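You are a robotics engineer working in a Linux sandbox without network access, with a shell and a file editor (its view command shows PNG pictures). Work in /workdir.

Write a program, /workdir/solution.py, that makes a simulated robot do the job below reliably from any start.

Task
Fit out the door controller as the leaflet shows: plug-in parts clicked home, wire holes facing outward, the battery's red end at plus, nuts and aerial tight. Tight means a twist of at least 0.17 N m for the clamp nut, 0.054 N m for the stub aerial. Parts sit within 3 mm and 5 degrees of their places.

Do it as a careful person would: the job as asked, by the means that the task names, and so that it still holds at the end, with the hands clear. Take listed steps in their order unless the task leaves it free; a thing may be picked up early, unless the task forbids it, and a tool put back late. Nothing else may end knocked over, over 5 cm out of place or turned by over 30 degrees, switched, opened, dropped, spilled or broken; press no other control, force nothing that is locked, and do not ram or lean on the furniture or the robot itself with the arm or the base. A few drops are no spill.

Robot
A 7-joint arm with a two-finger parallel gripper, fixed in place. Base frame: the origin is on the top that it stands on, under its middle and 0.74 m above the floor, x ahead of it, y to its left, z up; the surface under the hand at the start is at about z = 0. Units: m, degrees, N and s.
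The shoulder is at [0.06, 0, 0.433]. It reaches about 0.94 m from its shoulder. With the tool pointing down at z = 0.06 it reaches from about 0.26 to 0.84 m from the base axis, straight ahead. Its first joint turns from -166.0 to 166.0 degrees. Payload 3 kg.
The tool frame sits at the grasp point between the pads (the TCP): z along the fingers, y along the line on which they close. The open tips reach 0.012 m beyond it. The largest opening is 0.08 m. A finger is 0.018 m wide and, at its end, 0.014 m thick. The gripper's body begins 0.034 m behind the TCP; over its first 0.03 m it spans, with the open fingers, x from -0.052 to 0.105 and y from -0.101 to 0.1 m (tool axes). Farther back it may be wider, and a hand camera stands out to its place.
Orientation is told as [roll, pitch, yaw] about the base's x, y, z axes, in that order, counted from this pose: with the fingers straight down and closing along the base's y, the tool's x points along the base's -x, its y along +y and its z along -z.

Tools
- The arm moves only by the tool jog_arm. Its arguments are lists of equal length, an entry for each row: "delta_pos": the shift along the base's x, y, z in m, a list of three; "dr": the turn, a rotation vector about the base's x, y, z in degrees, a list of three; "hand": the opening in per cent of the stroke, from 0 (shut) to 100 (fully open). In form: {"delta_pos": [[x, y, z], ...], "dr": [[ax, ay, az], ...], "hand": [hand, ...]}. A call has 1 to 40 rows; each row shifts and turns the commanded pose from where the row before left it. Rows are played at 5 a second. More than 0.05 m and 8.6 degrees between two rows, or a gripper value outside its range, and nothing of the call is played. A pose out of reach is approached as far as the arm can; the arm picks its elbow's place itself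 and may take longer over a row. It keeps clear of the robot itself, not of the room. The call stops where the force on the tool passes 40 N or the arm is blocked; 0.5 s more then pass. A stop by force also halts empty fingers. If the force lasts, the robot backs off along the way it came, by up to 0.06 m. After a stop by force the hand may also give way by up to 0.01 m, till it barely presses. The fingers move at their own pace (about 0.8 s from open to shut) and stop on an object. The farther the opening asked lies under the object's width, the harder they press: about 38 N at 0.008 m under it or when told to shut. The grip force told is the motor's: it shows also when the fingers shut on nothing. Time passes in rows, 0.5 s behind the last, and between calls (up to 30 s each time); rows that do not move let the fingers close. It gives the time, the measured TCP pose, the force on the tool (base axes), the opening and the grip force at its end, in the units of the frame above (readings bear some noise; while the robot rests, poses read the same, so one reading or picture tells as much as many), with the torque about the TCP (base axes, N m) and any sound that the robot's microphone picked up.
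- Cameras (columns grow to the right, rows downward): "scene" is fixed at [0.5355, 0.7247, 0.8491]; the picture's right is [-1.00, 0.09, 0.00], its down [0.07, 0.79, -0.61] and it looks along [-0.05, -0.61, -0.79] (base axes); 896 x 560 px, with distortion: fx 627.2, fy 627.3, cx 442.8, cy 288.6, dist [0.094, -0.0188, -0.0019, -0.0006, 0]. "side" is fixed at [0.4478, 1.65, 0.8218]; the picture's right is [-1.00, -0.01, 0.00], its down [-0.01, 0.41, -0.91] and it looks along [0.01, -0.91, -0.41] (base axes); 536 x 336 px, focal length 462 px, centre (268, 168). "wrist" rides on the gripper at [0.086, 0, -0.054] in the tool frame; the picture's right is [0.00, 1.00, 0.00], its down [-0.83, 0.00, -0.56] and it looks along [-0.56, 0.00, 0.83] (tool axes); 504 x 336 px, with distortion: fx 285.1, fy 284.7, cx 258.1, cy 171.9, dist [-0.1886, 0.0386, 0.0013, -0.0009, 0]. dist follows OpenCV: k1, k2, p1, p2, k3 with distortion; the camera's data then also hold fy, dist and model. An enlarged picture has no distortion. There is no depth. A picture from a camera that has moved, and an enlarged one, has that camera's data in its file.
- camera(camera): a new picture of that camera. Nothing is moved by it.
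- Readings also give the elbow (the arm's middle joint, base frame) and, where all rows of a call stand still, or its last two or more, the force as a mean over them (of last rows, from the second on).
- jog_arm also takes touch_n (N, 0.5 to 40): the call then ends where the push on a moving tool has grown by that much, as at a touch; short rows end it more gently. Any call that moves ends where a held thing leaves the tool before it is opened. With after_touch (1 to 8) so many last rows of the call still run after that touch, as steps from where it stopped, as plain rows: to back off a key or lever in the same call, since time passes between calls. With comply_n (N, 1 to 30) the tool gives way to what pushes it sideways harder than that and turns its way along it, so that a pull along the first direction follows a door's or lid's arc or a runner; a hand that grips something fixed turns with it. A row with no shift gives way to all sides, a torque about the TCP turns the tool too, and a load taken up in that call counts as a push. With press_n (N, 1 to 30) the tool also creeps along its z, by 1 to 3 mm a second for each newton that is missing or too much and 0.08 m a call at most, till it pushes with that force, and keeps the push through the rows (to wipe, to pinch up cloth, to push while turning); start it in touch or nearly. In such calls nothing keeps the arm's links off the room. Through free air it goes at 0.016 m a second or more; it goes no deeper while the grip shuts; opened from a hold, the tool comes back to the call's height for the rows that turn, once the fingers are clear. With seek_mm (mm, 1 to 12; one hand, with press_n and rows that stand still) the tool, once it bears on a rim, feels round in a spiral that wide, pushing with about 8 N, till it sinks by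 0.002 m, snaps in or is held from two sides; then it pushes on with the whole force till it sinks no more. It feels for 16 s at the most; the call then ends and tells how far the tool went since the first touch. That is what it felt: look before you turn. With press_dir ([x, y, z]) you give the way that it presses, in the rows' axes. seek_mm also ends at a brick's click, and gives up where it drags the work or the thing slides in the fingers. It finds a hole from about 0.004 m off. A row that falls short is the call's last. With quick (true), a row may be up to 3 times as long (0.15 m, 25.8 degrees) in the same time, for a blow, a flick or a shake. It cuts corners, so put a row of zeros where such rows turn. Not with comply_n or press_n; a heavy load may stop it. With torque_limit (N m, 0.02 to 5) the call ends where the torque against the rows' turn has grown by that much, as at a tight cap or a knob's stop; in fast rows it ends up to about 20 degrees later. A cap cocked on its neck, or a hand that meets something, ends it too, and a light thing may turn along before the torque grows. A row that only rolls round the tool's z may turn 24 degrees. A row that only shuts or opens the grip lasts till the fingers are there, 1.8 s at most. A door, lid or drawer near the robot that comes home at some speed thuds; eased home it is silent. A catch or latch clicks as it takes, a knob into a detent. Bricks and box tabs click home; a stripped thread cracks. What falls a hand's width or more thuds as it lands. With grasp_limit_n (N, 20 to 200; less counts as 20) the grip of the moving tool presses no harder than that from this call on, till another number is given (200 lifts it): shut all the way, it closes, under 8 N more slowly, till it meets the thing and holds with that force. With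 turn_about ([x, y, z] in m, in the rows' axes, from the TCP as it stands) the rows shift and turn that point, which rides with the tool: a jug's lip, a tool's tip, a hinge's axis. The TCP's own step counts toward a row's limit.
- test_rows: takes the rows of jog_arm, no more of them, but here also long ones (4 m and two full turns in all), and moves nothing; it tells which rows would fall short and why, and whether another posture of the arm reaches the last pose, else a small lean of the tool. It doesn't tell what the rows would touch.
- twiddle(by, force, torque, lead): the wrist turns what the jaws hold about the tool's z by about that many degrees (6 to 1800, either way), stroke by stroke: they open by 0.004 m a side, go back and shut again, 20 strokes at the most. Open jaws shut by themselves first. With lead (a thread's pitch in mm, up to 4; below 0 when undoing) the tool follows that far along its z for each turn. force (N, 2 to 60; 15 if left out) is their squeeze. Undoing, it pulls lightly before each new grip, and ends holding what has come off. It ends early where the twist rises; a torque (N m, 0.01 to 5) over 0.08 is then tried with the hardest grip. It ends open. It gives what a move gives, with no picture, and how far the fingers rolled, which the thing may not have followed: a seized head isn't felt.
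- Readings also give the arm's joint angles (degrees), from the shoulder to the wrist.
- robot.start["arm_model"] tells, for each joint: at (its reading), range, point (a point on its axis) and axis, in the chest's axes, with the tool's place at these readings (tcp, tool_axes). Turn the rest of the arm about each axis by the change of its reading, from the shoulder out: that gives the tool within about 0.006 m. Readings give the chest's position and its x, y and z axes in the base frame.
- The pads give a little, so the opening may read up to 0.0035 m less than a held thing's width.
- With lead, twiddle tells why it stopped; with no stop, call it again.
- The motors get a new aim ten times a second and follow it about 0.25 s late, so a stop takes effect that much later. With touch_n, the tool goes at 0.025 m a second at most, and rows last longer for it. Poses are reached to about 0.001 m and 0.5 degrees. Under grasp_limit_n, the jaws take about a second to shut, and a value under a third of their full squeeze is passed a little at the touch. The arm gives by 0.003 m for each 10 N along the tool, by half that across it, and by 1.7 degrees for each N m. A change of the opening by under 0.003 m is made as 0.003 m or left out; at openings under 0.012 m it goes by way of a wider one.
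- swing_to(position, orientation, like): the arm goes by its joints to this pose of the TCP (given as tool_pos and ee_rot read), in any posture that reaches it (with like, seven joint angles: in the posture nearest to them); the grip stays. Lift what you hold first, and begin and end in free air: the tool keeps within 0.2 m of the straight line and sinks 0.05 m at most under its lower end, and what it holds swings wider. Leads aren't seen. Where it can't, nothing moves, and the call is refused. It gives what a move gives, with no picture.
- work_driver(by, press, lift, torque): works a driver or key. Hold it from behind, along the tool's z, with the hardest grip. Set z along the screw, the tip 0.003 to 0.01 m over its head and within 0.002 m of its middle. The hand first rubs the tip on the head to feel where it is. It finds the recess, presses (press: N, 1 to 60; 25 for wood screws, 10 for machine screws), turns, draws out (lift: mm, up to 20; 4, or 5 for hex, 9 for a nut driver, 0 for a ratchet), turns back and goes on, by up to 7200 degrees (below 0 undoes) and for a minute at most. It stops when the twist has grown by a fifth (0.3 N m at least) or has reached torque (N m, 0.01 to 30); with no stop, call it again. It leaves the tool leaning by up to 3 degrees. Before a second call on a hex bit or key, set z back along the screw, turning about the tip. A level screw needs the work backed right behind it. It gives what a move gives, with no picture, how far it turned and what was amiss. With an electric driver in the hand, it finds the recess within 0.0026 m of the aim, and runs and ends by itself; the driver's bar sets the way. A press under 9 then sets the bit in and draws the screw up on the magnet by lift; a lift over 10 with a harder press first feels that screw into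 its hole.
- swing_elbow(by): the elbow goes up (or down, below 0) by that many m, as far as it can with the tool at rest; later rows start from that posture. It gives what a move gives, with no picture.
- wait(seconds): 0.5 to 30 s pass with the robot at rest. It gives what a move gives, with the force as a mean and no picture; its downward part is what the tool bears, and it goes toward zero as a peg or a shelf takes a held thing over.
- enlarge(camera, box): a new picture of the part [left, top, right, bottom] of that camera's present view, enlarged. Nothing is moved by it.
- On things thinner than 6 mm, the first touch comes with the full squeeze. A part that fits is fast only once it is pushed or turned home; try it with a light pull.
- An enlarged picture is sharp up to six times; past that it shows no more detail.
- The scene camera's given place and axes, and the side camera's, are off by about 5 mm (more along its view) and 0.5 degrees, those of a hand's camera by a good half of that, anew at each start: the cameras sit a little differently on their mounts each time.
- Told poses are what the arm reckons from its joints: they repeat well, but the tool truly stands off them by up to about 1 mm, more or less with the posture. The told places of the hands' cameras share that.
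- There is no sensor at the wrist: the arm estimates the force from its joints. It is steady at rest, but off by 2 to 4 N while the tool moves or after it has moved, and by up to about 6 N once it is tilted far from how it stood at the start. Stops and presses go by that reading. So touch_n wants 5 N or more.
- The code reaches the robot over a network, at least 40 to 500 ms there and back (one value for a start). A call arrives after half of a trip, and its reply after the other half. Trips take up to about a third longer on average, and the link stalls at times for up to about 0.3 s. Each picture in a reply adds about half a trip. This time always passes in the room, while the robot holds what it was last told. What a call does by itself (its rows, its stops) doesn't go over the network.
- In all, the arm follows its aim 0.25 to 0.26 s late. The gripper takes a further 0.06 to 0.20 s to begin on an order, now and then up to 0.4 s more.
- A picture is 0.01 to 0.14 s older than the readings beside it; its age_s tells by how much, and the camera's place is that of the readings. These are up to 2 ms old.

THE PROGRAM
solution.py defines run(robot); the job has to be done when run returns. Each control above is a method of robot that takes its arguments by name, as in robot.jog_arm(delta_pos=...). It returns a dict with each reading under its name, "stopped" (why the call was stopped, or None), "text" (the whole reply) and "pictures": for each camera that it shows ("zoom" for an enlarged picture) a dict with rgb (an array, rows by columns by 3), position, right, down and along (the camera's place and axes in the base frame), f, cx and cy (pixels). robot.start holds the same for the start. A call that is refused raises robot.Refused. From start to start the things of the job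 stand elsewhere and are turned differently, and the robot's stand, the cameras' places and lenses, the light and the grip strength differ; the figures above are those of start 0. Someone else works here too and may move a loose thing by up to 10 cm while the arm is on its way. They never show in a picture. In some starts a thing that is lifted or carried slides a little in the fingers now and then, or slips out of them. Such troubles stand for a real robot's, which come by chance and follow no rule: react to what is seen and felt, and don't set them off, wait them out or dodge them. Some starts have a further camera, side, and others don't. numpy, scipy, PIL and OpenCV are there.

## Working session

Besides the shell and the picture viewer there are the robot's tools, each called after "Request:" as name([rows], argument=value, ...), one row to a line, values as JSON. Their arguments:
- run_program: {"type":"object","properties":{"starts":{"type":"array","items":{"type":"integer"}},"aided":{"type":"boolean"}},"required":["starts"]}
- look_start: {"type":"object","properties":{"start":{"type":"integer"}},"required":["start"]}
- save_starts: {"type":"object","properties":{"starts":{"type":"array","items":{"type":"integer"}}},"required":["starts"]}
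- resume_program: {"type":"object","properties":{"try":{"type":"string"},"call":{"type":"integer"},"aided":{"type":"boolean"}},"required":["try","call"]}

Start 0 reads:
time_s: 0.0
tool_pos: [0.4849, 0.0215, 0.3001]
ee_rot: [0.0, 0.0, 0.2]
ft_force: [0.0, 0.0, 0.0]
ft_torque: [0.0, 0.0, -0.01]
opening: 0.0799
finger_force: 0.1
joint angles: [0.8, -8.5, 2.1, 150.3, 0.5, 38.2, 2.3]
elbow: [0.0949, 0.0041, 0.7579]
chest position: [0.0001, -0.0001, 0.4331]
chest axes: [[1.0, 0.0004, 0.0], [-0.0004, 1.0, 0.0], [0.0, 0.0, 1.0]]
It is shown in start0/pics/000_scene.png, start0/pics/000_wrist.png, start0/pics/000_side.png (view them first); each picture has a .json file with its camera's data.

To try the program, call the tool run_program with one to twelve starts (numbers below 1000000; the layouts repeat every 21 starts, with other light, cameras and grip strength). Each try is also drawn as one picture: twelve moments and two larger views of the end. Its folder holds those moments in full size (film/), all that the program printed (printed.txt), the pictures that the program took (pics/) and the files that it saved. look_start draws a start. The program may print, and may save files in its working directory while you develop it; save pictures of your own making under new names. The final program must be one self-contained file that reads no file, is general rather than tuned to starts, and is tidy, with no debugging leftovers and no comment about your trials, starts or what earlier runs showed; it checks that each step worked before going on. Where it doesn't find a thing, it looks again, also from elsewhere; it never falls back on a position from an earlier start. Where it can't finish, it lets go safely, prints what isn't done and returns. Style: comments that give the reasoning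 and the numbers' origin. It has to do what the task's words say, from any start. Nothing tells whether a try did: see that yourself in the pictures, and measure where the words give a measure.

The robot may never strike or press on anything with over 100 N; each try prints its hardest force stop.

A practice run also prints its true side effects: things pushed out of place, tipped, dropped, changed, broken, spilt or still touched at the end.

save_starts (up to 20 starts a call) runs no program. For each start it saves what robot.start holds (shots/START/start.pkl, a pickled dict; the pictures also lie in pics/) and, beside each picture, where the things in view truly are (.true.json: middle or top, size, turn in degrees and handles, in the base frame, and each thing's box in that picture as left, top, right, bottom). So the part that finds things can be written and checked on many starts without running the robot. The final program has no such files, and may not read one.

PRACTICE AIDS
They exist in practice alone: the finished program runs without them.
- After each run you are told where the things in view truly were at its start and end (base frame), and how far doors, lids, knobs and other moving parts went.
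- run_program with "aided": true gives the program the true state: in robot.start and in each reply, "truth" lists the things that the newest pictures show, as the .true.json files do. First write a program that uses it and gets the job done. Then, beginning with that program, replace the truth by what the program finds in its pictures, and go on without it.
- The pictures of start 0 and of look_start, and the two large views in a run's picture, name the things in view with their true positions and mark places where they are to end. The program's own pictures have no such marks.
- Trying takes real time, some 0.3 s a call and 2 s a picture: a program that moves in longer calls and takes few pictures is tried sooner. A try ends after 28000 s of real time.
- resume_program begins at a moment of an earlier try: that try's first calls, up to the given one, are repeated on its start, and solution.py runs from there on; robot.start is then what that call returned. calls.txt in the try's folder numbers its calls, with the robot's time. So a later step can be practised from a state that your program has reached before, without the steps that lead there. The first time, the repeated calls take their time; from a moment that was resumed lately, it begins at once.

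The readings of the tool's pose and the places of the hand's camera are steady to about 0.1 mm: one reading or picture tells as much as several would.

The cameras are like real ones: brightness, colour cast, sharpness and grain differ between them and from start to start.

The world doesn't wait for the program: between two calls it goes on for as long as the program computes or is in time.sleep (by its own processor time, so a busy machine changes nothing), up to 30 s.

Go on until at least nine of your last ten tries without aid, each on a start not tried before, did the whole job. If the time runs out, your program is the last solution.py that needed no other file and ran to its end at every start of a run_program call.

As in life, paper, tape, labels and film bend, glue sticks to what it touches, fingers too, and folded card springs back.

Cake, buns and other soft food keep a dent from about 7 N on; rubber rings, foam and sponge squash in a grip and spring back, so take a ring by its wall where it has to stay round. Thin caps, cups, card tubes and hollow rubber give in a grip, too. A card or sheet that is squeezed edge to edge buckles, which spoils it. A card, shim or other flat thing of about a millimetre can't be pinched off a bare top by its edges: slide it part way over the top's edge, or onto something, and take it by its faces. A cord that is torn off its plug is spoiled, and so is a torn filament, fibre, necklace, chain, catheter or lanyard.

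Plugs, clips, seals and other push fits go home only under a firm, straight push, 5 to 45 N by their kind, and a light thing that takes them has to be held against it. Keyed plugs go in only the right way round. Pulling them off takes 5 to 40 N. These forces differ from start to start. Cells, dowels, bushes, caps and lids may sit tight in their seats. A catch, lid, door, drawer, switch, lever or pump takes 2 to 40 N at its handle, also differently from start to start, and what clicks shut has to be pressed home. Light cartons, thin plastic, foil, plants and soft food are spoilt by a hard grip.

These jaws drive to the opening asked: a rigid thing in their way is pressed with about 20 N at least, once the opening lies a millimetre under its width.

```bash
cd /workdir && ls -laR . | head -50 && cat start0/pics/*.json | head -150; nproc; free -g; python3 -V; pip list 2>/dev/null | head -50
```

```text
.:
total 16
drwxr-xr-x  4 agent agent 4096 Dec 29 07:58 .
drwxr-xr-x 22 root  root  4096 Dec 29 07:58 ..
drwxr-xr-x  2 agent agent 4096 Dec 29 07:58 pics
drwxr-xr-x  3 agent agent 4096 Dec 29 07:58 start0

./pics:
total 8
drwxr-xr-x 2 agent agent 4096 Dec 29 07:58 .
drwxr-xr-x 4 agent agent 4096 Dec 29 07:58 ..

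./start0:
total 12
drwxr-xr-x 3 agent agent 4096 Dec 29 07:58 .
drwxr-xr-x 4 agent agent 4096 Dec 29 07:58 ..
drwxr-xr-x 2 agent agent 4096 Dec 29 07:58 pics

./start0/pics:
total 1552
drwxr-xr-x 2 agent agent   4096 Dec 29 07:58 .
drwxr-xr-x 3 agent agent   4096 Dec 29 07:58 ..
-rw-r--r-- 1 agent agent    277 Jan  1  1970 000_scene.json
-rw-r--r-- 1 agent agent 880183 Jan  1  1970 000_scene.png
-rw-r--r-- 1 agent agent    197 Jan  1  1970 000_side.json
-rw-r--r-- 1 agent agent 377440 Jan  1  1970 000_side.png
-rw-r--r-- 1 agent agent    274 Jan  1  1970 000_wrist.json
-rw-r--r-- 1 agent agent 305176 Jan  1  1970 000_wrist.png
{"position": [0.5355, 0.7247, 0.8491], "right": [-0.9963, 0.0854, 0.0], "down": [0.0675, 0.7874, -0.6127], "along": [-0.0523, -0.6104, -0.7903], "f": 627.2, "cx": 442.8, "cy": 288.6, "fy": 627.3, "dist": [0.094, -0.0188, -0.0019, -0.0006, 0], "model": "radial", "age_s": 0.102}{"position": [0.4478, 1.65, 0.8218], "right": [-0.9999, -0.0148, 0.0], "down": [-0.0061, 0.4118, -0.9113], "along": [0.0135, -0.9112, -0.4118], "f": 461.6, "cx": 268.0, "cy": 168.0, "age_s": 0.075}{"position": [0.3983, 0.0211, 0.3536], "right": [-0.0035, 1.0, 0.0009], "down": [0.8264, 0.0024, 0.5631], "along": [0.5631, 0.0028, -0.8264], "f": 285.1, "cx": 258.1, "cy": 171.9, "fy": 284.7, "dist": [-0.1886, 0.0386, 0.0013, -0.0009, 0], "model": "radial", "age_s": 0.018}2
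               total        used        free      shared  buff/cache   available
Mem:               3           0           3           0           0           3
Swap:              0           0           0
Python 3.13.15
```

View /workdir/start0/pics/000_scene.png

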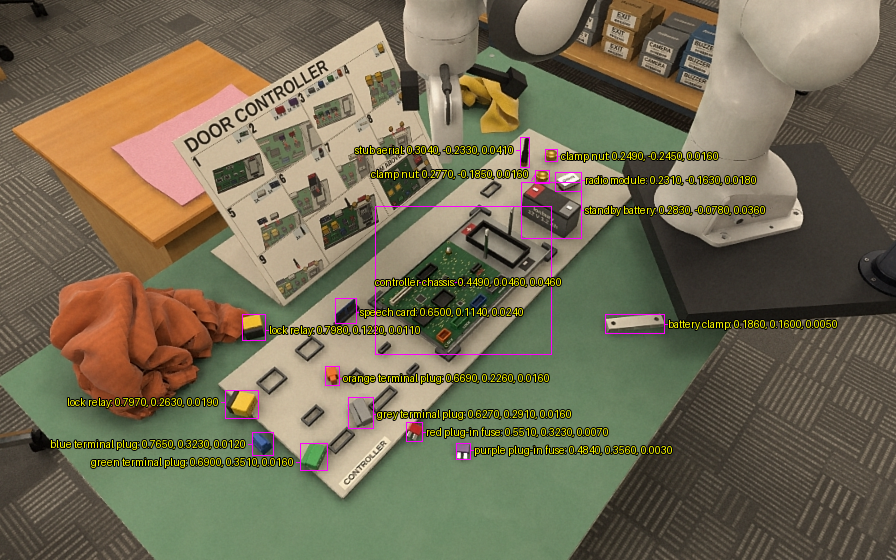

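View /workdir/start0/pics/000_wrist.png

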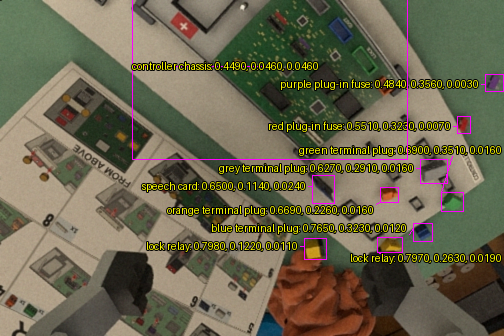

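View /workdir/start0/pics/000_side.png

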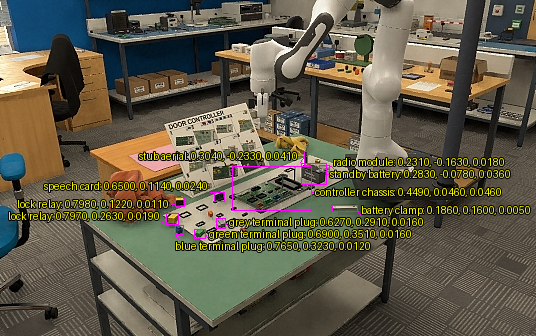

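Request:
save_starts(starts=[0,1,2,3,4,5,6,7,8,9,10,11,12,13,14,15,16,17,18,19])

```text
shots/0: start.pkl, pics/000_scene.true.json, pics/000_wrist.true.json, pics/000_side.true.json
shots/1: start.pkl, pics/000_scene.true.json, pics/000_wrist.true.json, pics/000_side.true.json
shots/2: start.pkl, pics/000_scene.true.json, pics/000_wrist.true.json, pics/000_side.true.json
shots/3: start.pkl, pics/000_scene.true.json, pics/000_wrist.true.json, pics/000_side.true.json
shots/4: start.pkl, pics/000_scene.true.json, pics/000_wrist.true.json, pics/000_side.true.json
shots/5: start.pkl, pics/000_scene.true.json, pics/000_wrist.true.json, pics/000_side.true.json
shots/6: start.pkl, pics/000_scene.true.json, pics/000_wrist.true.json, pics/000_side.true.json
shots/7: start.pkl, pics/000_scene.true.json, pics/000_wrist.true.json, pics/000_side.true.json
shots/8: start.pkl, pics/000_scene.true.json, pics/000_wrist.true.json, pics/000_side.true.json
shots/9: start.pkl, pics/000_scene.true.json, pics/000_wrist.true.json, pics/000_side.true.json
shots/10: start.pkl, pics/000_scene.true.json, pics/000_wrist.true.json, pics/000_side.true.json
shots/11: start.pkl, pics/000_scene.true.json, pics/000_wrist.true.json, pics/000_side.true.json
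shots/12: start.pkl, pics/000_scene.true.json, pics/000_wrist.true.json, pics/000_side.true.json
shots/13: start.pkl, pics/000_scene.true.json, pics/000_wrist.true.json, pics/000_side.true.json
shots/14: start.pkl, pics/000_scene.true.json, pics/000_wrist.true.json, pics/000_side.true.json
shots/15: start.pkl, pics/000_scene.true.json, pics/000_wrist.true.json, pics/000_side.true.json
shots/16: start.pkl, pics/000_scene.true.json, pics/000_wrist.true.json, pics/000_side.true.json
shots/17: start.pkl, pics/000_scene.true.json, pics/000_wrist.true.json, pics/000_side.true.json
shots/18: start.pkl, pics/000_scene.true.json, pics/000_wrist.true.json, pics/000_side.true.json
shots/19: start.pkl, pics/000_scene.true.json, pics/000_wrist.true.json, pics/000_side.true.json
```

```bash
cd /workdir && python3 -c "
import cv2, numpy, scipy, PIL; print(cv2.__version__, numpy.__version__, scipy.__version__, PIL.__version__)
import importlib.util as u
for m in ['torch','sklearn','matplotlib','numba','skimage','jax','mujoco','onnx','tensorflow']: print(m, u.find_spec(m) is not None)
"; which gcc g++ clang cc; lscpu | head -40
```

```text
4.12.0 2.3.5 1.16.1 12.3.0
torch False
sklearn False
matplotlib False
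numba False
skimage False
jax False
mujoco True
onnx False
tensorflow Falsewhich: no gcc in (/usr/local/sbin:/usr/local/bin:/usr/sbin:/usr/bin:/sbin:/bin)
which: no g++ in (/usr/local/sbin:/usr/local/bin:/usr/sbin:/usr/bin:/sbin:/bin)
which: no clang in (/usr/local/sbin:/usr/local/bin:/usr/sbin:/usr/bin:/sbin:/bin)
which: no cc in (/usr/local/sbin:/usr/local/bin:/usr/sbin:/usr/bin:/sbin:/bin)
bash: lscpu: command not found
```

Request:
save_starts(starts=[20,21,22,23,24,25,26,27,28,29,30,31,32,33,34,35,36,37,38,39])

```text
shots/20: start.pkl, pics/000_scene.true.json, pics/000_wrist.true.json, pics/000_side.true.json
shots/21: start.pkl, pics/000_scene.true.json, pics/000_wrist.true.json, pics/000_side.true.json
shots/22: start.pkl, pics/000_scene.true.json, pics/000_wrist.true.json, pics/000_side.true.json
shots/23: start.pkl, pics/000_scene.true.json, pics/000_wrist.true.json, pics/000_side.true.json
shots/24: start.pkl, pics/000_scene.true.json, pics/000_wrist.true.json, pics/000_side.true.json
shots/25: start.pkl, pics/000_scene.true.json, pics/000_wrist.true.json, pics/000_side.true.json
shots/26: start.pkl, pics/000_scene.true.json, pics/000_wrist.true.json, pics/000_side.true.json
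shots/27: start.pkl, pics/000_scene.true.json, pics/000_wrist.true.json, pics/000_side.true.json
shots/28: start.pkl, pics/000_scene.true.json, pics/000_wrist.true.json, pics/000_side.true.json
shots/29: start.pkl, pics/000_scene.true.json, pics/000_wrist.true.json, pics/000_side.true.json
shots/30: start.pkl, pics/000_scene.true.json, pics/000_wrist.true.json, pics/000_side.true.json
shots/31: start.pkl, pics/000_scene.true.json, pics/000_wrist.true.json, pics/000_side.true.json
shots/32: start.pkl, pics/000_scene.true.json, pics/000_wrist.true.json, pics/000_side.true.json
shots/33: start.pkl, pics/000_scene.true.json, pics/000_wrist.true.json, pics/000_side.true.json
shots/34: start.pkl, pics/000_scene.true.json, pics/000_wrist.true.json, pics/000_side.true.json
shots/35: start.pkl, pics/000_scene.true.json, pics/000_wrist.true.json, pics/000_side.true.json
shots/36: start.pkl, pics/000_scene.true.json, pics/000_wrist.true.json, pics/000_side.true.json
shots/37: start.pkl, pics/000_scene.true.json, pics/000_wrist.true.json, pics/000_side.true.json
shots/38: start.pkl, pics/000_scene.true.json, pics/000_wrist.true.json, pics/000_side.true.json
shots/39: start.pkl, pics/000_scene.true.json, pics/000_wrist.true.json, pics/000_side.true.json
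```

```bash
cd /workdir && ls -R shots/0; cat shots/0/pics/000_scene.true.json; echo; python3 -c "
import pickle
d=pickle.load(open('shots/0/start.pkl','rb'))
for k,v in d.items():
    if k=='pictures':
        for c,p in v.items(): print(c,{a:(b if a!='rgb' else b.shape) for a,b in p.items()})
    else: print(k,':',v)
"
```

```text
shots/0:
pics
start.pkl

shots/0/pics:
000_scene.json
000_scene.png
000_scene.true.json
000_side.json
000_side.png
000_side.true.json
000_wrist.json
000_wrist.png
000_wrist.true.json
{"time_s": 0.0, "things": [{"name": "standby battery", "centre": [0.283, -0.078, 0.036], "size": [0.043, 0.097, 0.055], "yaw": -135.0, "tilt": 0, "foot_top_z": [0.008, 0.063], "box": [521, 182, 581, 238]}, {"name": "battery clamp", "centre": [0.186, 0.16, 0.005], "size": [0.09, 0.02, 0.01], "yaw": 2.0, "tilt": 0, "foot_top_z": [0.0, 0.01], "box": [605, 314, 664, 333]}, {"name": "orange terminal plug", "centre": [0.669, 0.226, 0.016], "size": [0.015, 0.016, 0.024], "yaw": -78.0, "tilt": 90, "foot_top_z": [0.008, 0.023], "box": [325, 366, 339, 385]}, {"name": "green terminal plug", "centre": [0.69, 0.351, 0.016], "size": [0.03, 0.016, 0.024], "yaw": -113.0, "tilt": 90, "foot_top_z": [0.008, 0.024], "box": [300, 443, 327, 470]}, {"name": "blue terminal plug", "centre": [0.765, 0.323, 0.012], "size": [0.022, 0.016, 0.024], "yaw": 133.0, "tilt": 180, "foot_top_z": [0.0, 0.024], "box": [252, 432, 273, 455]}, {"name": "grey terminal plug", "centre": [0.627, 0.291, 0.016], "size": [0.038, 0.016, 0.024], "yaw": -68.0, "tilt": 90, "foot_top_z": [0.008, 0.024], "box": [348, 397, 373, 428]}, {"name": "lock relay", "centre": [0.797, 0.263, 0.019], "size": [0.028, 0.021, 0.032], "yaw": -110.0, "tilt": 90, "foot_top_z": [0.008, 0.029], "box": [225, 390, 258, 418]}, {"name": "lock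 relay", "centre": [0.798, 0.122, 0.011], "size": [0.028, 0.021, 0.032], "yaw": 14.0, "tilt": 90, "foot_top_z": [0.0, 0.022], "box": [242, 314, 265, 340]}, {"name": "purple plug-in fuse", "centre": [0.484, 0.356, 0.003], "size": [0.019, 0.006, 0.021], "yaw": -9.0, "tilt": 90, "foot_top_z": [0.0, 0.006], "box": [456, 443, 470, 459]}, {"name": "red plug-in fuse", "centre": [0.551, 0.323, 0.007], "size": [0.019, 0.006, 0.021], "yaw": -24.0, "tilt": 81, "foot_top_z": [-0.001, 0.015], "box": [406, 422, 422, 441]}, {"name": "speech card", "centre": [0.65, 0.114, 0.024], "size": [0.044, 0.005, 0.032], "yaw": -135.0, "tilt": 2, "foot_top_z": [0.008, 0.04], "box": [335, 298, 356, 323]}, {"name": "radio module", "centre": [0.231, -0.163, 0.018], "size": [0.04, 0.026, 0.019], "yaw": 27.0, "tilt": 0, "foot_top_z": [0.008, 0.027], "box": [555, 172, 581, 191]}, {"name": "clamp nut", "centre": [0.277, -0.185, 0.016], "size": [0.023, 0.023, 0.016], "yaw": -47.0, "tilt": 0, "foot_top_z": [0.008, 0.024], "box": [535, 170, 549, 183]}, {"name": "clamp nut", "centre": [0.249, -0.245, 0.016], "size": [0.023, 0.023, 0.016], "yaw": 133.0, "tilt": 0, "foot_top_z": [0.008, 0.024], "box": [545, 149, 557, 161]}, {"name": "stub aerial", "centre": [0.304, -0.233, 0.041], "size": [0.014, 0.014, 0.065], "yaw": -135.0, "tilt": 0, "foot_top_z": [0.008, 0.073], "box": [520, 137, 529, 167]}, {"name": "controller chassis", "centre": [0.449, 0.046, 0.046], "size": [0.28, 0.16, 0.076], "yaw": -135.0, "tilt": 0, "foot_top_z": [0.008, 0.084], "box": [375, 206, 551, 354]}]}
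stopped : None
text : time_s: 0.0
tool_pos: [0.4849, 0.0215, 0.3001]
ee_rot: [0.0, 0.0, 0.2]
ft_force: [0.0, 0.0, 0.0]
ft_torque: [0.0, 0.0, -0.01]
opening: 0.0799
finger_force: 0.1
joint angles: [0.8, -8.5, 2.1, 150.3, 0.5, 38.2, 2.3]
elbow: [0.0949, 0.0041, 0.7579]
chest position: [0.0001, -0.0001, 0.4331]
chest axes: [[1.0, 0.0004, 0.0], [-0.0004, 1.0, 0.0], [0.0, 0.0, 1.0]]
time_s : 0.0
tool_pos : [0.4849, 0.0215, 0.3001]
ee_rot : [0.0, 0.0, 0.2]
ft_force : [0.0, 0.0, 0.0]
ft_torque : [0.0, 0.0, -0.01]
opening : 0.0799
finger_force : 0.1
joint angles : [0.8, -8.5, 2.1, 150.3, 0.5, 38.2, 2.3]
elbow : [0.0949, 0.0041, 0.7579]
chest position : [0.0001, -0.0001, 0.4331]
chest axes : [[1.0, 0.0004, 0.0], [-0.0004, 1.0, 0.0], [0.0, 0.0, 1.0]]
scene {'position': array([0.5355, 0.7247, 0.8491]), 'right': array([-0.9963,  0.0854,  0.    ]), 'down': array([ 0.0675,  0.7874, -0.6127]), 'along': array([-0.0523, -0.6104, -0.7903]), 'f': 627.2, 'cx': 442.8, 'cy': 288.6, 'fy': 627.3, 'dist': array([ 0.094 , -0.0188, -0.0019, -0.0006,  0.    ]), 'model': 'radial', 'age_s': 0.102, 'rgb': (560, 896, 3)}
wrist {'position': array([0.3983, 0.0211, 0.3536]), 'right': array([-3.5e-03,  1.0e+00,  9.0e-04]), 'down': array([0.8264, 0.0024, 0.5631]), 'along': array([ 0.5631,  0.0028, -0.8264]), 'f': 285.1, 'cx': 258.1, 'cy': 171.9, 'fy': 284.7, 'dist': array([-0.1886,  0.0386,  0.0013, -0.0009,  0.    ]), 'model': 'radial', 'age_s': 0.018, 'rgb': (336, 504, 3)}
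side {'position': array([0.4478, 1.65  , 0.8218]), 'right': array([-0.9999, -0.0148,  0.    ]), 'down': array([-0.0061,  0.4118, -0.9113]), 'along': array([ 0.0135, -0.9112, -0.4118]), 'f': 461.6, 'cx': 268.0, 'cy': 168.0, 'age_s': 0.075, 'rgb': (336, 536, 3)}
arm_model : {'at': [0.79, -8.49, 2.1, 150.28, 0.49, 38.17, 2.34], 'range': [[-164.0, 164.0], [-99.0, 99.0], [-164.0, 164.0], [6.0, 174.0], [-164.0, 164.0], [-33.0, 179.0], [-209.0, 119.0]], 'point': [[0.06, 0.0, 0.0], [0.06, 0.0, 0.0], [0.0134, -0.0006, 0.3126], [0.0949, 0.0035, 0.3247], [0.3969, 0.0173, 0.074], [0.3969, 0.0173, 0.074], [0.4849, 0.0211, -0.0329]], 'axis': [[0.0, 0.0, 1.0], [-0.0139, 0.9999, 0.0], [-0.1476, -0.002, 0.989], [-0.0501, 0.9987, -0.0054], [0.6179, 0.0268, -0.7858], [-0.0435, 0.9991, -0.0001], [0.0007, -0.0001, -1.0]], 'slides': [False, False, False, False, False, False, False], 'tcp': [0.4849, 0.0211, -0.1329], 'tool_axes': [[-1.0, -0.0025, -0.0007], [-0.0025, 1.0, -0.0001], [0.0007, -0.0001, -1.0]]}
```

```bash
cd /workdir && cat > mont.py <<'EOF'
import sys, cv2, numpy as np
def mont(files,out,cols=3,scale=1.0):
    ims=[cv2.imread(f) if isinstance(f,str) else f for f in files]
    ims=[cv2.resize(i,None,fx=scale,fy=scale,interpolation=cv2.INTER_AREA if scale<1 else cv2.INTER_CUBIC) for i in ims]
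    h=max(i.shape[0] for i in ims); w=max(i.shape[1] for i in ims)
    rows=(len(ims)+cols-1)//cols
    M=np.zeros((rows*h,cols*w,3),np.uint8)
    for k,i in enumerate(ims):
        r,c=divmod(k,cols); M[r*h:r*h+i.shape[0],c*w:c*w+i.shape[1]]=i
    cv2.imwrite(out,M)
if __name__=='__main__':
    mont(sys.argv[4:],sys.argv[1],int(sys.argv[2]),float(sys.argv[3]))
EOF
mkdir -p v; python3 mont.py v/m1.png 2 1 shots/{1,2,3,4,5,6}/pics/000_scene.png
python3 - <<'EOF'
import json
for s in range(40):
    d=json.load(open(f'shots/{s}/pics/000_scene.true.json'))
    c=json.load(open(f'shots/{s}/pics/000_scene.json'))
    ch=[t for t in d['things'] if 'chassis' in t['name']]
    print(s,len(d['things']),[(t['centre'],t['yaw'],t['size']) for t in ch],c['position'],c['f'])
EOF
```

```text
0 16 [([0.449, 0.046, 0.046], -135.0, [0.28, 0.16, 0.076])] [0.5355, 0.7247, 0.8491] 627.2
1 16 [([0.449, -0.046, 0.046], -45.0, [0.28, 0.16, 0.076])] [0.7649, -0.7177, 0.7604] 678.5
2 16 [([0.35, -0.285, 0.046], -180.0, [0.28, 0.16, 0.076])] [1.2012, 0.0273, 0.6523] 628.1
3 16 [] [0.6437, 0.5183, 0.9042] 730.3
4 16 [] [0.5648, 0.9133, 0.6867] 751.0
5 16 [([0.285, 0.35, 0.046], -90.0, [0.28, 0.16, 0.076])] [-0.2732, 1.1585, 1.0206] 752.5
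6 15 [] [0.9268, -0.1037, 0.8235] 695.1
7 16 [] [0.5188, 0.7021, 0.7352] 666.2
8 16 [([0.4, -0.235, 0.046], 180.0, [0.28, 0.16, 0.076])] [1.0693, 0.2156, 0.6955] 752.5
9 16 [] [-0.0188, 0.6532, 0.7724] 588.1
10 16 [] [1.0009, 0.1343, 0.733] 744.4
11 16 [] [0.5004, 0.6743, 0.7326] 664.0
12 16 [([0.449, 0.117, 0.046], -135.0, [0.28, 0.16, 0.076])] [0.6057, 0.933, 0.757] 636.1
13 16 [] [0.3309, 0.6501, 0.8124] 606.5
14 16 [] [0.5992, 1.0827, 1.0806] 752.5
15 16 [([0.4, -0.285, 0.046], 180.0, [0.28, 0.16, 0.076])] [1.0603, 0.0526, 0.829] 586.8
16 15 [] [0.8078, 0.6254, 0.7] 666.5
17 16 [([0.4, -0.285, 0.046], -180.0, [0.28, 0.16, 0.076])] [0.8294, 0.0072, 0.9286] 606.5
18 16 [([0.285, -0.25, 0.046], -90.0, [0.28, 0.16, 0.076])] [0.8958, -0.0796, 0.8497] 752.5
19 16 [] [-0.1354, 1.0073, 1.1797] 752.5
20 16 [([0.4, -0.285, 0.046], 180.0, [0.28, 0.16, 0.076])] [1.164, 0.0189, 0.6585] 646.7
21 16 [([0.449, 0.046, 0.046], -135.0, [0.28, 0.16, 0.076])] [0.5784, 0.8055, 0.7557] 700.2
22 16 [] [0.5047, -0.7832, 0.75] 643.7
23 16 [([0.35, -0.285, 0.046], 180.0, [0.28, 0.16, 0.076])] [0.9746, 0.406, 0.6381] 752.5
24 16 [] [0.9194, 0.0818, 0.8817] 589.0
25 16 [([0.449, 0.046, 0.046], -135.0, [0.28, 0.16, 0.076])] [0.384, 0.7924, 0.8754] 684.2
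26 16 [([0.285, 0.35, 0.046], -90.0, [0.28, 0.16, 0.076])] [-0.0965, 0.9049, 0.8351] 564.9
27 16 [] [0.3845, -0.1837, 1.1207] 635.2
28 16 [] [0.6273, -0.6354, 0.8667] 681.5
29 16 [] [0.962, 0.328, 0.7297] 700.0
30 16 [] [1.0108, -0.0407, 0.6159] 752.5
31 16 [] [-0.0795, 0.7745, 0.6504] 631.1
32 16 [] [0.6062, 0.8687, 1.0209] 752.5
33 16 [] [0.5292, 0.8667, 0.8564] 574.6
34 15 [] [0.761, -0.3312, 0.9564] 721.2
35 15 [] [0.5752, 0.9365, 0.7369] 662.5
36 16 [] [1.0863, 0.1976, 0.7144] 648.9
37 16 [([0.285, 0.05, 0.046], -90.0, [0.28, 0.16, 0.076])] [0.6705, 0.4308, 0.9471] 731.8
38 16 [([0.4, -0.285, 0.046], -180.0, [0.28, 0.16, 0.076])] [1.0946, -0.0378, 0.686] 677.9
39 16 [] [-0.1937, -0.9017, 0.642] 661.4
```

View /workdir/v/m1.png

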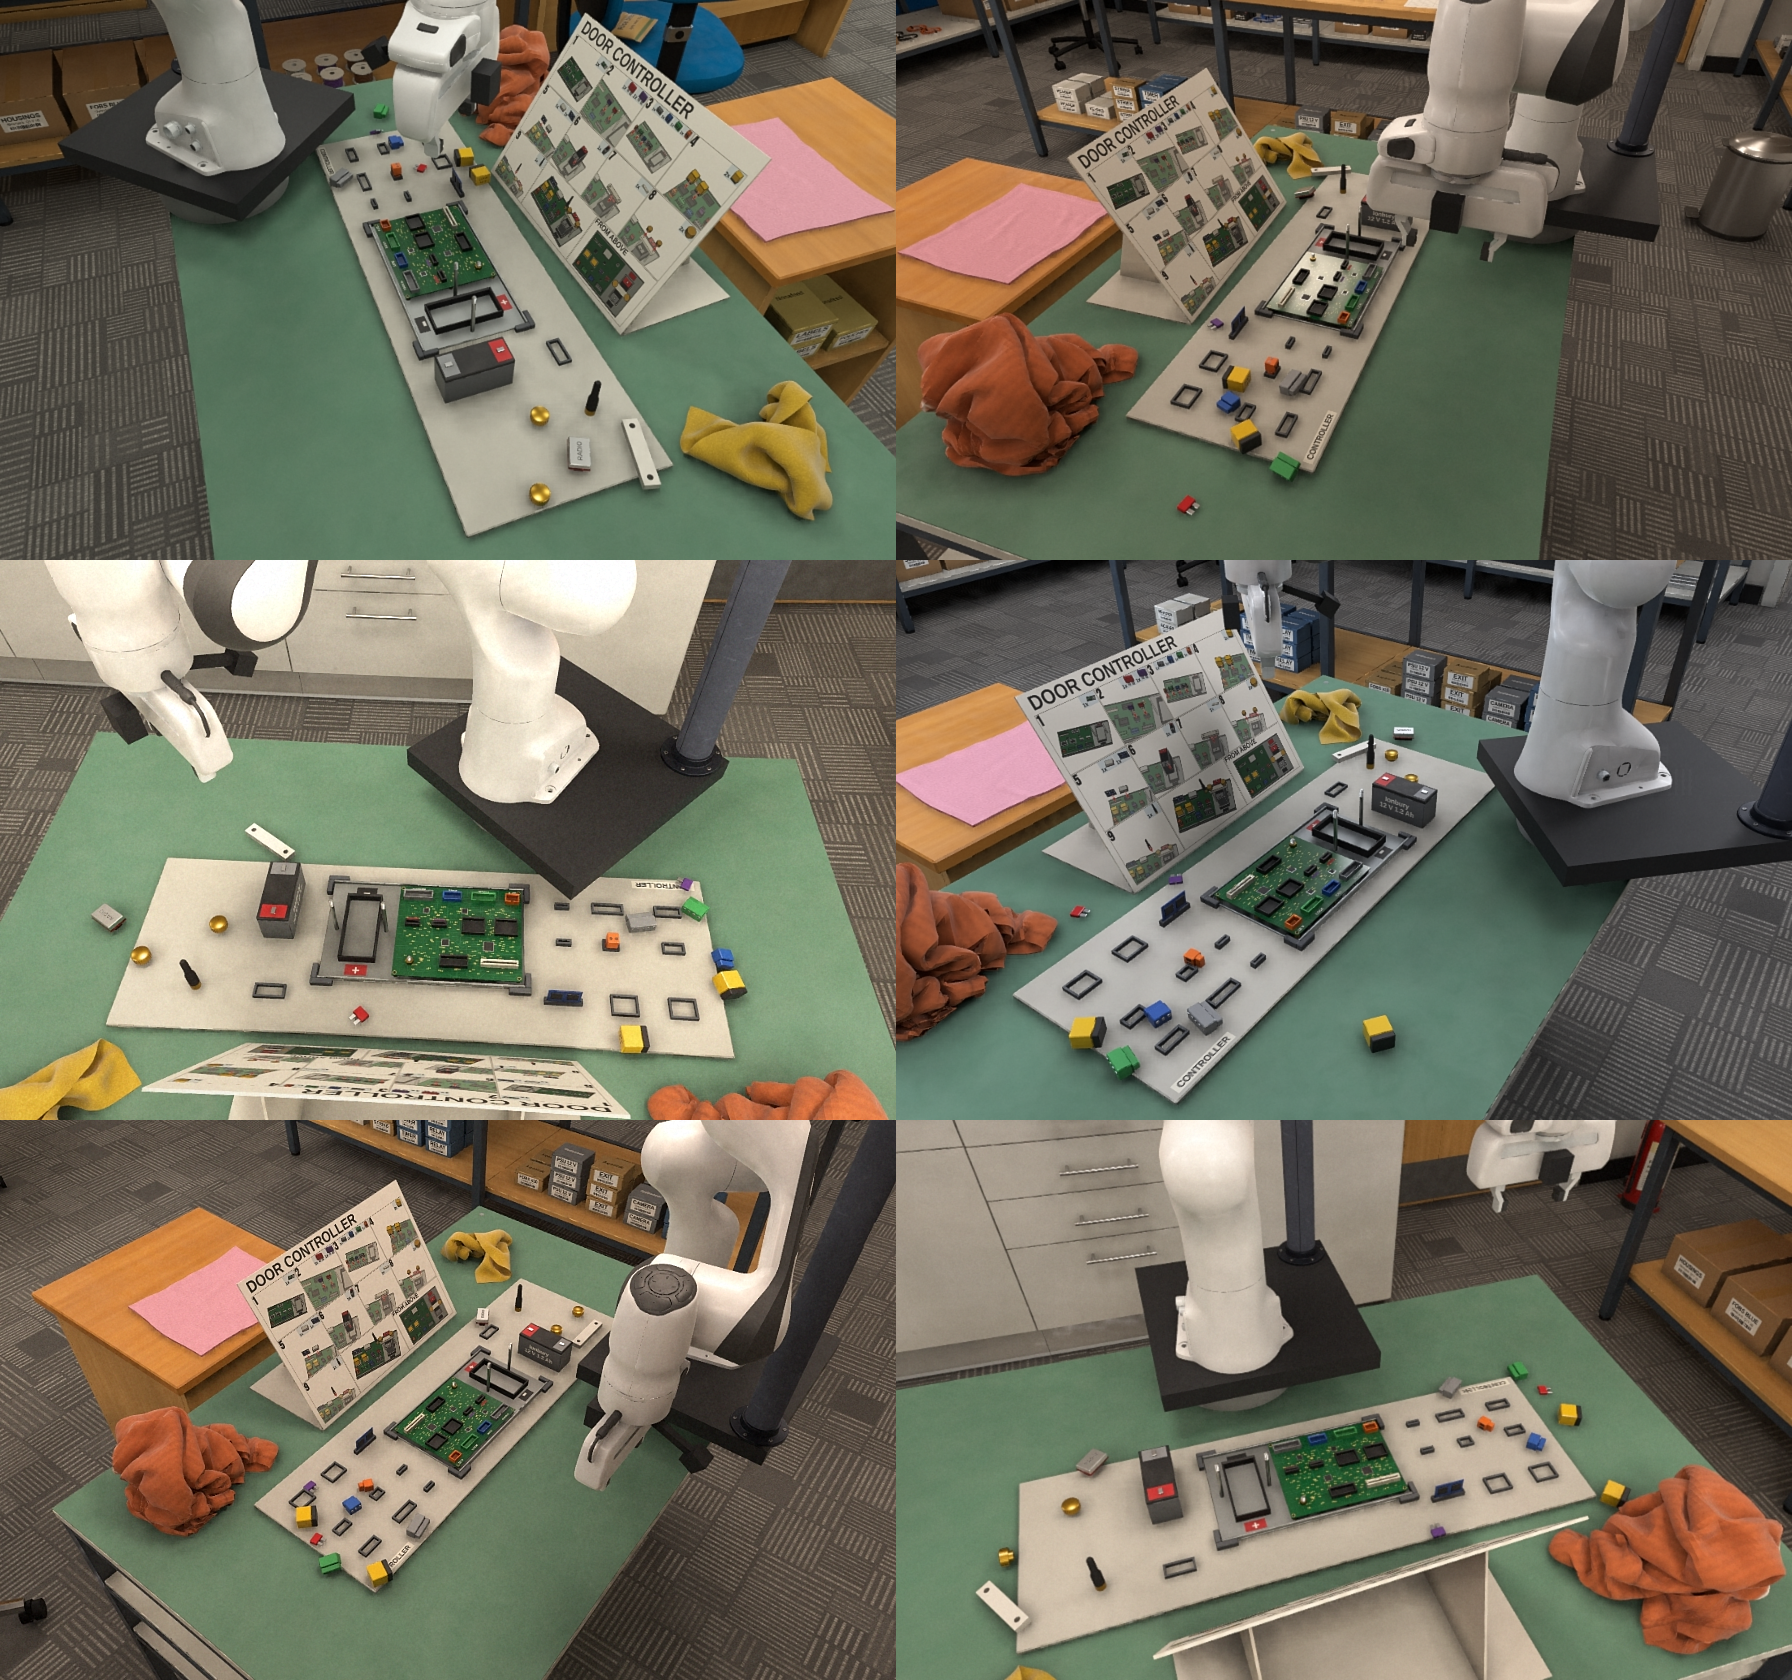

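```bash
cd /workdir && python3 - <<'EOF'
import json,collections
allt=collections.defaultdict(list)
for s in range(21):
    things={}
    for c in ['scene','wrist','side']:
        try: d=json.load(open(f'shots/{s}/pics/000_{c}.true.json'))
        except: continue
        for t in d['things']:
            things[(t['name'],tuple(t.get('centre',t.get('top',[0]))))]=t
    for t in things.values(): allt[t['name']].append((s,t))
for n,l in allt.items():
    print(n, l[0][1].get('size'), set(k for s,t in l for k in t))
    print('   '+' | '.join(f"{s}:t{t.get('tilt')} z{int(t['foot_top_z'][0]*1000)}-{int(t['foot_top_z'][1]*1000)}" for s,t in l))
EOF
cat shots/3/pics/000_scene.true.json | head -c 3500 | tail -c 600
```

```text
standby battery [0.043, 0.097, 0.055] {'size', 'foot_top_z', 'box', 'tilt', 'centre', 'name', 'yaw'}
   0:t0 z8-63 | 1:t0 z8-63 | 2:t0 z8-63 | 3:t0 z8-63 | 4:t0 z8-63 | 5:t0 z8-63 | 6:t0 z8-63 | 7:t0 z8-63 | 8:t0 z8-63 | 9:t0 z8-63 | 10:t0 z8-63 | 11:t0 z8-63 | 12:t0 z8-63 | 13:t0 z8-63 | 14:t0 z8-63 | 15:t0 z8-63 | 16:t0 z8-63 | 17:t0 z8-63 | 18:t0 z8-63 | 19:t0 z8-63 | 20:t0 z8-63
battery clamp [0.09, 0.02, 0.01] {'size', 'foot_top_z', 'box', 'tilt', 'centre', 'name', 'yaw'}
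   0:t0 z0-10 | 1:t0 z8-18 | 2:t0 z8-18 | 3:t0 z0-10 | 4:t0 z8-18 | 5:t0 z8-18 | 6:t10 z0-21 | 7:t0 z8-18 | 8:t0 z8-18 | 9:t0 z0-10 | 10:t0 z8-18 | 11:t0 z0-10 | 12:t0 z8-18 | 13:t0 z8-18 | 14:t0 z8-18 | 15:t5 z1-19 | 16:t0 z8-18 | 17:t7 z0-20 | 18:t0 z8-18 | 19:t0 z8-18 | 20:t10 z0-20
orange terminal plug [0.015, 0.016, 0.024] {'size', 'foot_top_z', 'box', 'tilt', 'centre', 'name', 'yaw'}
   0:t90 z8-23 | 1:t0 z8-32 | 2:t0 z8-32 | 3:t0 z8-32 | 4:t90 z8-23 | 5:t90 z8-23 | 6:t90 z8-23 | 7:t90 z8-23 | 8:t90 z8-23 | 9:t90 z8-23 | 10:t90 z8-23 | 11:t90 z8-23 | 12:t90 z8-23 | 13:t90 z8-23 | 14:t90 z8-23 | 15:t90 z8-23 | 16:t90 z8-23 | 17:t90 z8-23 | 18:t90 z8-23 | 19:t0 z8-32 | 20:t90 z8-23
green terminal plug [0.03, 0.016, 0.024] {'size', 'foot_top_z', 'box', 'tilt', 'centre', 'name', 'yaw'}
   0:t90 z8-24 | 1:t90 z0-16 | 2:t121 z0-28 | 3:t90 z8-24 | 4:t90 z8-24 | 5:t73 z-2-29 | 6:t90 z0-16 | 7:t90 z0-16 | 8:t90 z8-24 | 9:t103 z0-21 | 10:t90 z0-16 | 11:t90 z0-16 | 12:t96 z8-27 | 13:t90 z0-16 | 14:t90 z0-16 | 15:t90 z0-16 | 16:t90 z8-24 | 17:t90 z8-27 | 18:t104 z0-30 | 19:t90 z8-24 | 20:t90 z8-24
blue terminal plug [0.022, 0.016, 0.024] {'size', 'foot_top_z', 'box', 'tilt', 'centre', 'name', 'yaw'}
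   0:t180 z0-24 | 1:t90 z8-24 | 2:t90 z8-24 | 3:t86 z-1-25 | 4:t94 z8-26 | 5:t90 z8-24 | 6:t90 z8-24 | 7:t90 z8-24 | 8:t119 z0-27 | 9:t90 z0-25 | 10:t103 z0-22 | 11:t90 z8-24 | 12:t90 z8-24 | 13:t0 z8-32 | 14:t90 z0-24 | 15:t97 z8-27 | 16:t90 z8-24 | 17:t90 z8-24 | 18:t90 z0-16 | 19:t90 z0-16 | 20:t90 z8-24
grey terminal plug [0.038, 0.016, 0.024] {'size', 'foot_top_z', 'box', 'tilt', 'centre', 'name', 'yaw'}
   0:t90 z8-24 | 1:t90 z8-24 | 2:t97 z8-27 | 3:t90 z8-24 | 4:t90 z8-24 | 5:t90 z8-24 | 6:t90 z8-24 | 7:t96 z8-27 | 8:t0 z8-32 | 9:t90 z8-24 | 10:t90 z8-24 | 11:t90 z8-24 | 12:t0 z8-32 | 13:t93 z8-27 | 14:t90 z8-24 | 15:t90 z8-24 | 16:t90 z0-16 | 17:t90 z8-24 | 18:t90 z8-24 | 19:t90 z0-16 | 20:t90 z8-24
lock relay [0.028, 0.021, 0.032] {'size', 'foot_top_z', 'box', 'tilt', 'centre', 'name', 'yaw'}
   0:t90 z8-29 | 0:t90 z0-22 | 1:t90 z8-29 | 1:t90 z8-29 | 2:t90 z8-29 | 2:t90 z8-29 | 3:t84 z0-32 | 3:t90 z8-29 | 4:t90 z0-21 | 4:t90 z8-29 | 5:t90 z8-29 | 5:t90 z8-29 | 6:t90 z0-21 | 6:t90 z0-21 | 7:t90 z0-21 | 7:t90 z8-29 | 8:t90 z8-29 | 8:t90 z8-29 | 9:t90 z8-29 | 9:t90 z8-29 | 10:t89 z0-30 | 10:t90 z8-29 | 11:t90 z0-29 | 11:t90 z0-21 | 12:t90 z0-21 | 12:t112 z0-32 | 13:t90 z0-21 | 13:t90 z8-29 | 14:t90 z8-29 | 14:t90 z0-21 | 15:t75 z0-28 | 15:t90 z0-21 | 16:t90 z8-29 | 16:t90 z0-21 | 17:t90 z8-29 | 17:t90 z8-29 | 18:t90 z8-29 | 18:t90 z0-21 | 19:t90 z8-29 | 19:t90 z8-29 | 20:t90 z8-29 | 20:t90 z8-29
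purple plug-in fuse [0.019, 0.006, 0.021] {'size', 'foot_top_z', 'box', 'tilt', 'centre', 'name', 'yaw'}
   0:t90 z0-6 | 1:t121 z0-24 | 2:t90 z8-14 | 3:t90 z8-14 | 4:t90 z8-14 | 5:t90 z8-14 | 6:t90 z8-14 | 7:t90 z0-6 | 8:t0 z8-29 | 9:t90 z8-14 | 10:t90 z0-6 | 11:t73 z-2-18 | 12:t115 z0-15 | 13:t90 z0-6 | 14:t90 z8-14 | 15:t90 z8-14 | 16:t90 z8-14 | 17:t90 z8-14 | 18:t90 z8-14 | 19:t90 z8-14 | 20:t90 z0-6
red plug-in fuse [0.019, 0.006, 0.021] {'size', 'foot_top_z', 'box', 'tilt', 'centre', 'name', 'yaw'}
   0:t81 z-1-15 | 1:t90 z8-14 | 2:t90 z0-6 | 3:t90 z8-14 | 4:t90 z0-6 | 5:t90 z8-14 | 6:t90 z0-6 | 7:t90 z8-14 | 8:t90 z8-14 | 9:t90 z8-14 | 11:t90 z8-14 | 12:t90 z8-14 | 13:t90 z8-14 | 14:t90 z8-14 | 15:t90 z0-6 | 16:t90 z0-6 | 17:t90 z8-14 | 18:t90 z8-14 | 19:t90 z0-6 | 20:t90 z8-14
speech card [0.044, 0.005, 0.032] {'size', 'foot_top_z', 'box', 'tilt', 'centre', 'name', 'yaw'}
   0:t2 z8-40 | 1:t2 z8-40 | 2:t2 z8-40 | 3:t2 z8-40 | 4:t2 z8-40 | 5:t2 z8-40 | 6:t2 z8-40 | 7:t2 z8-40 | 8:t2 z8-40 | 9:t2 z8-40 | 10:t2 z8-40 | 11:t2 z8-40 | 12:t2 z8-40 | 13:t2 z8-40 | 14:t2 z8-40 | 15:t2 z8-40 | 16:t2 z8-40 | 17:t2 z8-40 | 18:t2 z8-40 | 19:t2 z8-40 | 20:t2 z8-40
radio module [0.04, 0.026, 0.019] {'size', 'foot_top_z', 'box', 'tilt', 'centre', 'name', 'yaw'}
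   0:t0 z8-27 | 1:t0 z8-27 | 2:t22 z-1-31 | 3:t0 z0-19 | 4:t0 z0-19 | 5:t0 z8-27 | 6:t0 z8-27 | 7:t0 z8-27 | 8:t0 z0-19 | 9:t0 z8-27 | 10:t0 z0-19 | 11:t0 z8-27 | 12:t0 z8-27 | 13:t0 z0-19 | 14:t0 z0-19 | 15:t0 z8-27 | 16:t0 z8-27 | 17:t0 z8-27 | 18:t0 z8-27 | 19:t0 z8-27 | 20:t0 z8-27
clamp nut [0.023, 0.023, 0.016] {'size', 'foot_top_z', 'box', 'tilt', 'centre', 'name', 'yaw'}
   0:t0 z8-24 | 0:t0 z8-24 | 1:t0 z8-24 | 1:t0 z8-24 | 2:t0 z8-24 | 3:t0 z8-24 | 3:t0 z8-24 | 4:t0 z8-24 | 4:t0 z8-24 | 5:t0 z8-24 | 5:t0 z8-24 | 6:t0 z8-24 | 6:t84 z-5-27 | 7:t0 z8-24 | 7:t0 z0-16 | 8:t0 z8-24 | 8:t84 z-5-27 | 9:t0 z8-24 | 9:t0 z8-24 | 10:t0 z8-24 | 10:t0 z8-24 | 11:t0 z8-24 | 11:t0 z8-24 | 12:t0 z8-24 | 12:t0 z0-16 | 13:t0 z8-24 | 13:t0 z8-24 | 14:t0 z8-24 | 14:t0 z8-24 | 15:t0 z8-24 | 15:t0 z8-24 | 16:t0 z8-24 | 16:t0 z8-24 | 17:t0 z8-24 | 17:t0 z8-24 | 18:t0 z8-24 | 18:t0 z8-24 | 19:t0 z8-24 | 19:t0 z8-24 | 20:t0 z8-24 | 20:t0 z8-24
stub aerial [0.014, 0.014, 0.065] {'size', 'foot_top_z', 'box', 'tilt', 'centre', 'name', 'yaw'}
   0:t0 z8-73 | 1:t0 z8-73 | 2:t0 z8-73 | 3:t0 z8-73 | 4:t0 z8-73 | 5:t0 z8-73 | 6:t0 z8-73 | 7:t0 z8-73 | 8:t0 z8-73 | 9:t0 z8-73 | 10:t0 z8-73 | 11:t0 z8-73 | 12:t0 z8-73 | 13:t0 z8-73 | 14:t0 z8-73 | 15:t0 z8-73 | 16:t0 z8-73 | 17:t0 z8-73 | 18:t0 z8-73 | 19:t0 z8-73 | 20:t0 z8-73
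controller chassis [0.28, 0.16, 0.076] {'size', 'foot_top_z', 'box', 'tilt', 'centre', 'name', 'yaw'}
   0:t0 z8-84 | 1:t0 z8-84 | 2:t0 z8-84 | 5:t0 z8-84 | 8:t0 z8-84 | 12:t0 z8-84 | 15:t0 z8-84 | 17:t0 z8-84 | 18:t0 z8-84 | 20:t0 z8-84
controller kit board [0.8, 0.27, 0.018] {'size', 'foot_top_z', 'box', 'tilt', 'centre', 'name', 'yaw'}
   2:t0 z0-18 | 3:t0 z0-18
controller leaflet [0.42, 0.193, 0.265] {'size', 'foot_top_z', 'box', 'tilt', 'centre', 'name', 'yaw'}
   4:t0 z0-265 | 7:t0 z0-265 | 9:t0 z0-265 | 10:t0 z0-265 | 11:t0 z0-265 | 14:t0 z0-265 | 19:t0 z0-265
yellow duster None {'box', 'own_corners', 'centre', 'lies_open', 'name', 'corners', 'top_z'}
 -45.0, "tilt": 0, "foot_top_z": [0.008, 0.024], "box": [209, 355, 228, 373]}, {"name": "clamp nut", "centre": [0.619, -0.132, 0.016], "size": [0.023, 0.023, 0.016], "yaw": -27.0, "tilt": 0, "foot_top_z": [0.008, 0.024], "box": [130, 385, 152, 404]}, {"name": "stub aerial", "centre": [0.587, -0.05, 0.041], "size": [0.014, 0.014, 0.065], "yaw": -45.0, "tilt": 0, "foot_top_z": [0.008, 0.073], "box": [179, 399, 202, 430]}, {"name": "controller kit board", "centre": [0.322, 0.11, 0.009], "size": [0.8, 0.27, 0.018], "yaw": -45.0, "tilt": 0, "foot_top_z": [0.0, 0.018], "box": [104, 297, 735, 501]}]}Traceback (most recent call last):
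  File "<stdin>", line 13, in <module>
  File "<stdin>", line 13, in <genexpr>
KeyError: 'foot_top_z'
```

```bash
cd /workdir && cat > solution.py <<'EOF'
import numpy as np, cv2, time
def run(robot):
    print([m for m in dir(robot) if not m.startswith('_')])
    for b in ([540,10,780,200],[490,140,730,330],[560,20,680,120],[640,60,760,160],[500,90,620,190],[580,130,700,230],[520,190,680,320],[340,190,540,360]):
        r=robot.enlarge(camera='scene',box=b)
        p=r['pictures']['zoom']
        print(r['text'],{k:(v if k!='rgb' else v.shape) for k,v in p.items()}, r.keys())
    r=robot.camera(camera='wrist')
    print(r['text'], r.keys(), r['pictures'].keys())
    r=robot.enlarge(camera='wrist',box=[200,100,284,156])
    p=r['pictures']['zoom']
    print(r['text'],{k:(v if k!='rgb' else v.shape) for k,v in p.items()})
    r=robot.enlarge(camera='wrist',box=[0,0,504,336])
    p=r['pictures']['zoom']
    print(r['text'],{k:(v if k!='rgb' else v.shape) for k,v in p.items()})
    r=robot.enlarge(camera='wrist',box=[100,0,200,100])
    p=r['pictures']['zoom']
    print(r['text'],{k:(v if k!='rgb' else v.shape) for k,v in p.items()})
    r=robot.jog_arm(delta_pos=[[0,0,0.01]],dr=[[0,0,0]],hand=[100])
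    print(r['text'], r.keys(), r['pictures'].keys())
    r=robot.test_rows(delta_pos=[[0.6,0,0.01]],dr=[[0,0,0]],hand=[100])
    print(r)
    r=robot.wait(seconds=0.5)
    print(r)
EOF
```

```text
(no output)
```

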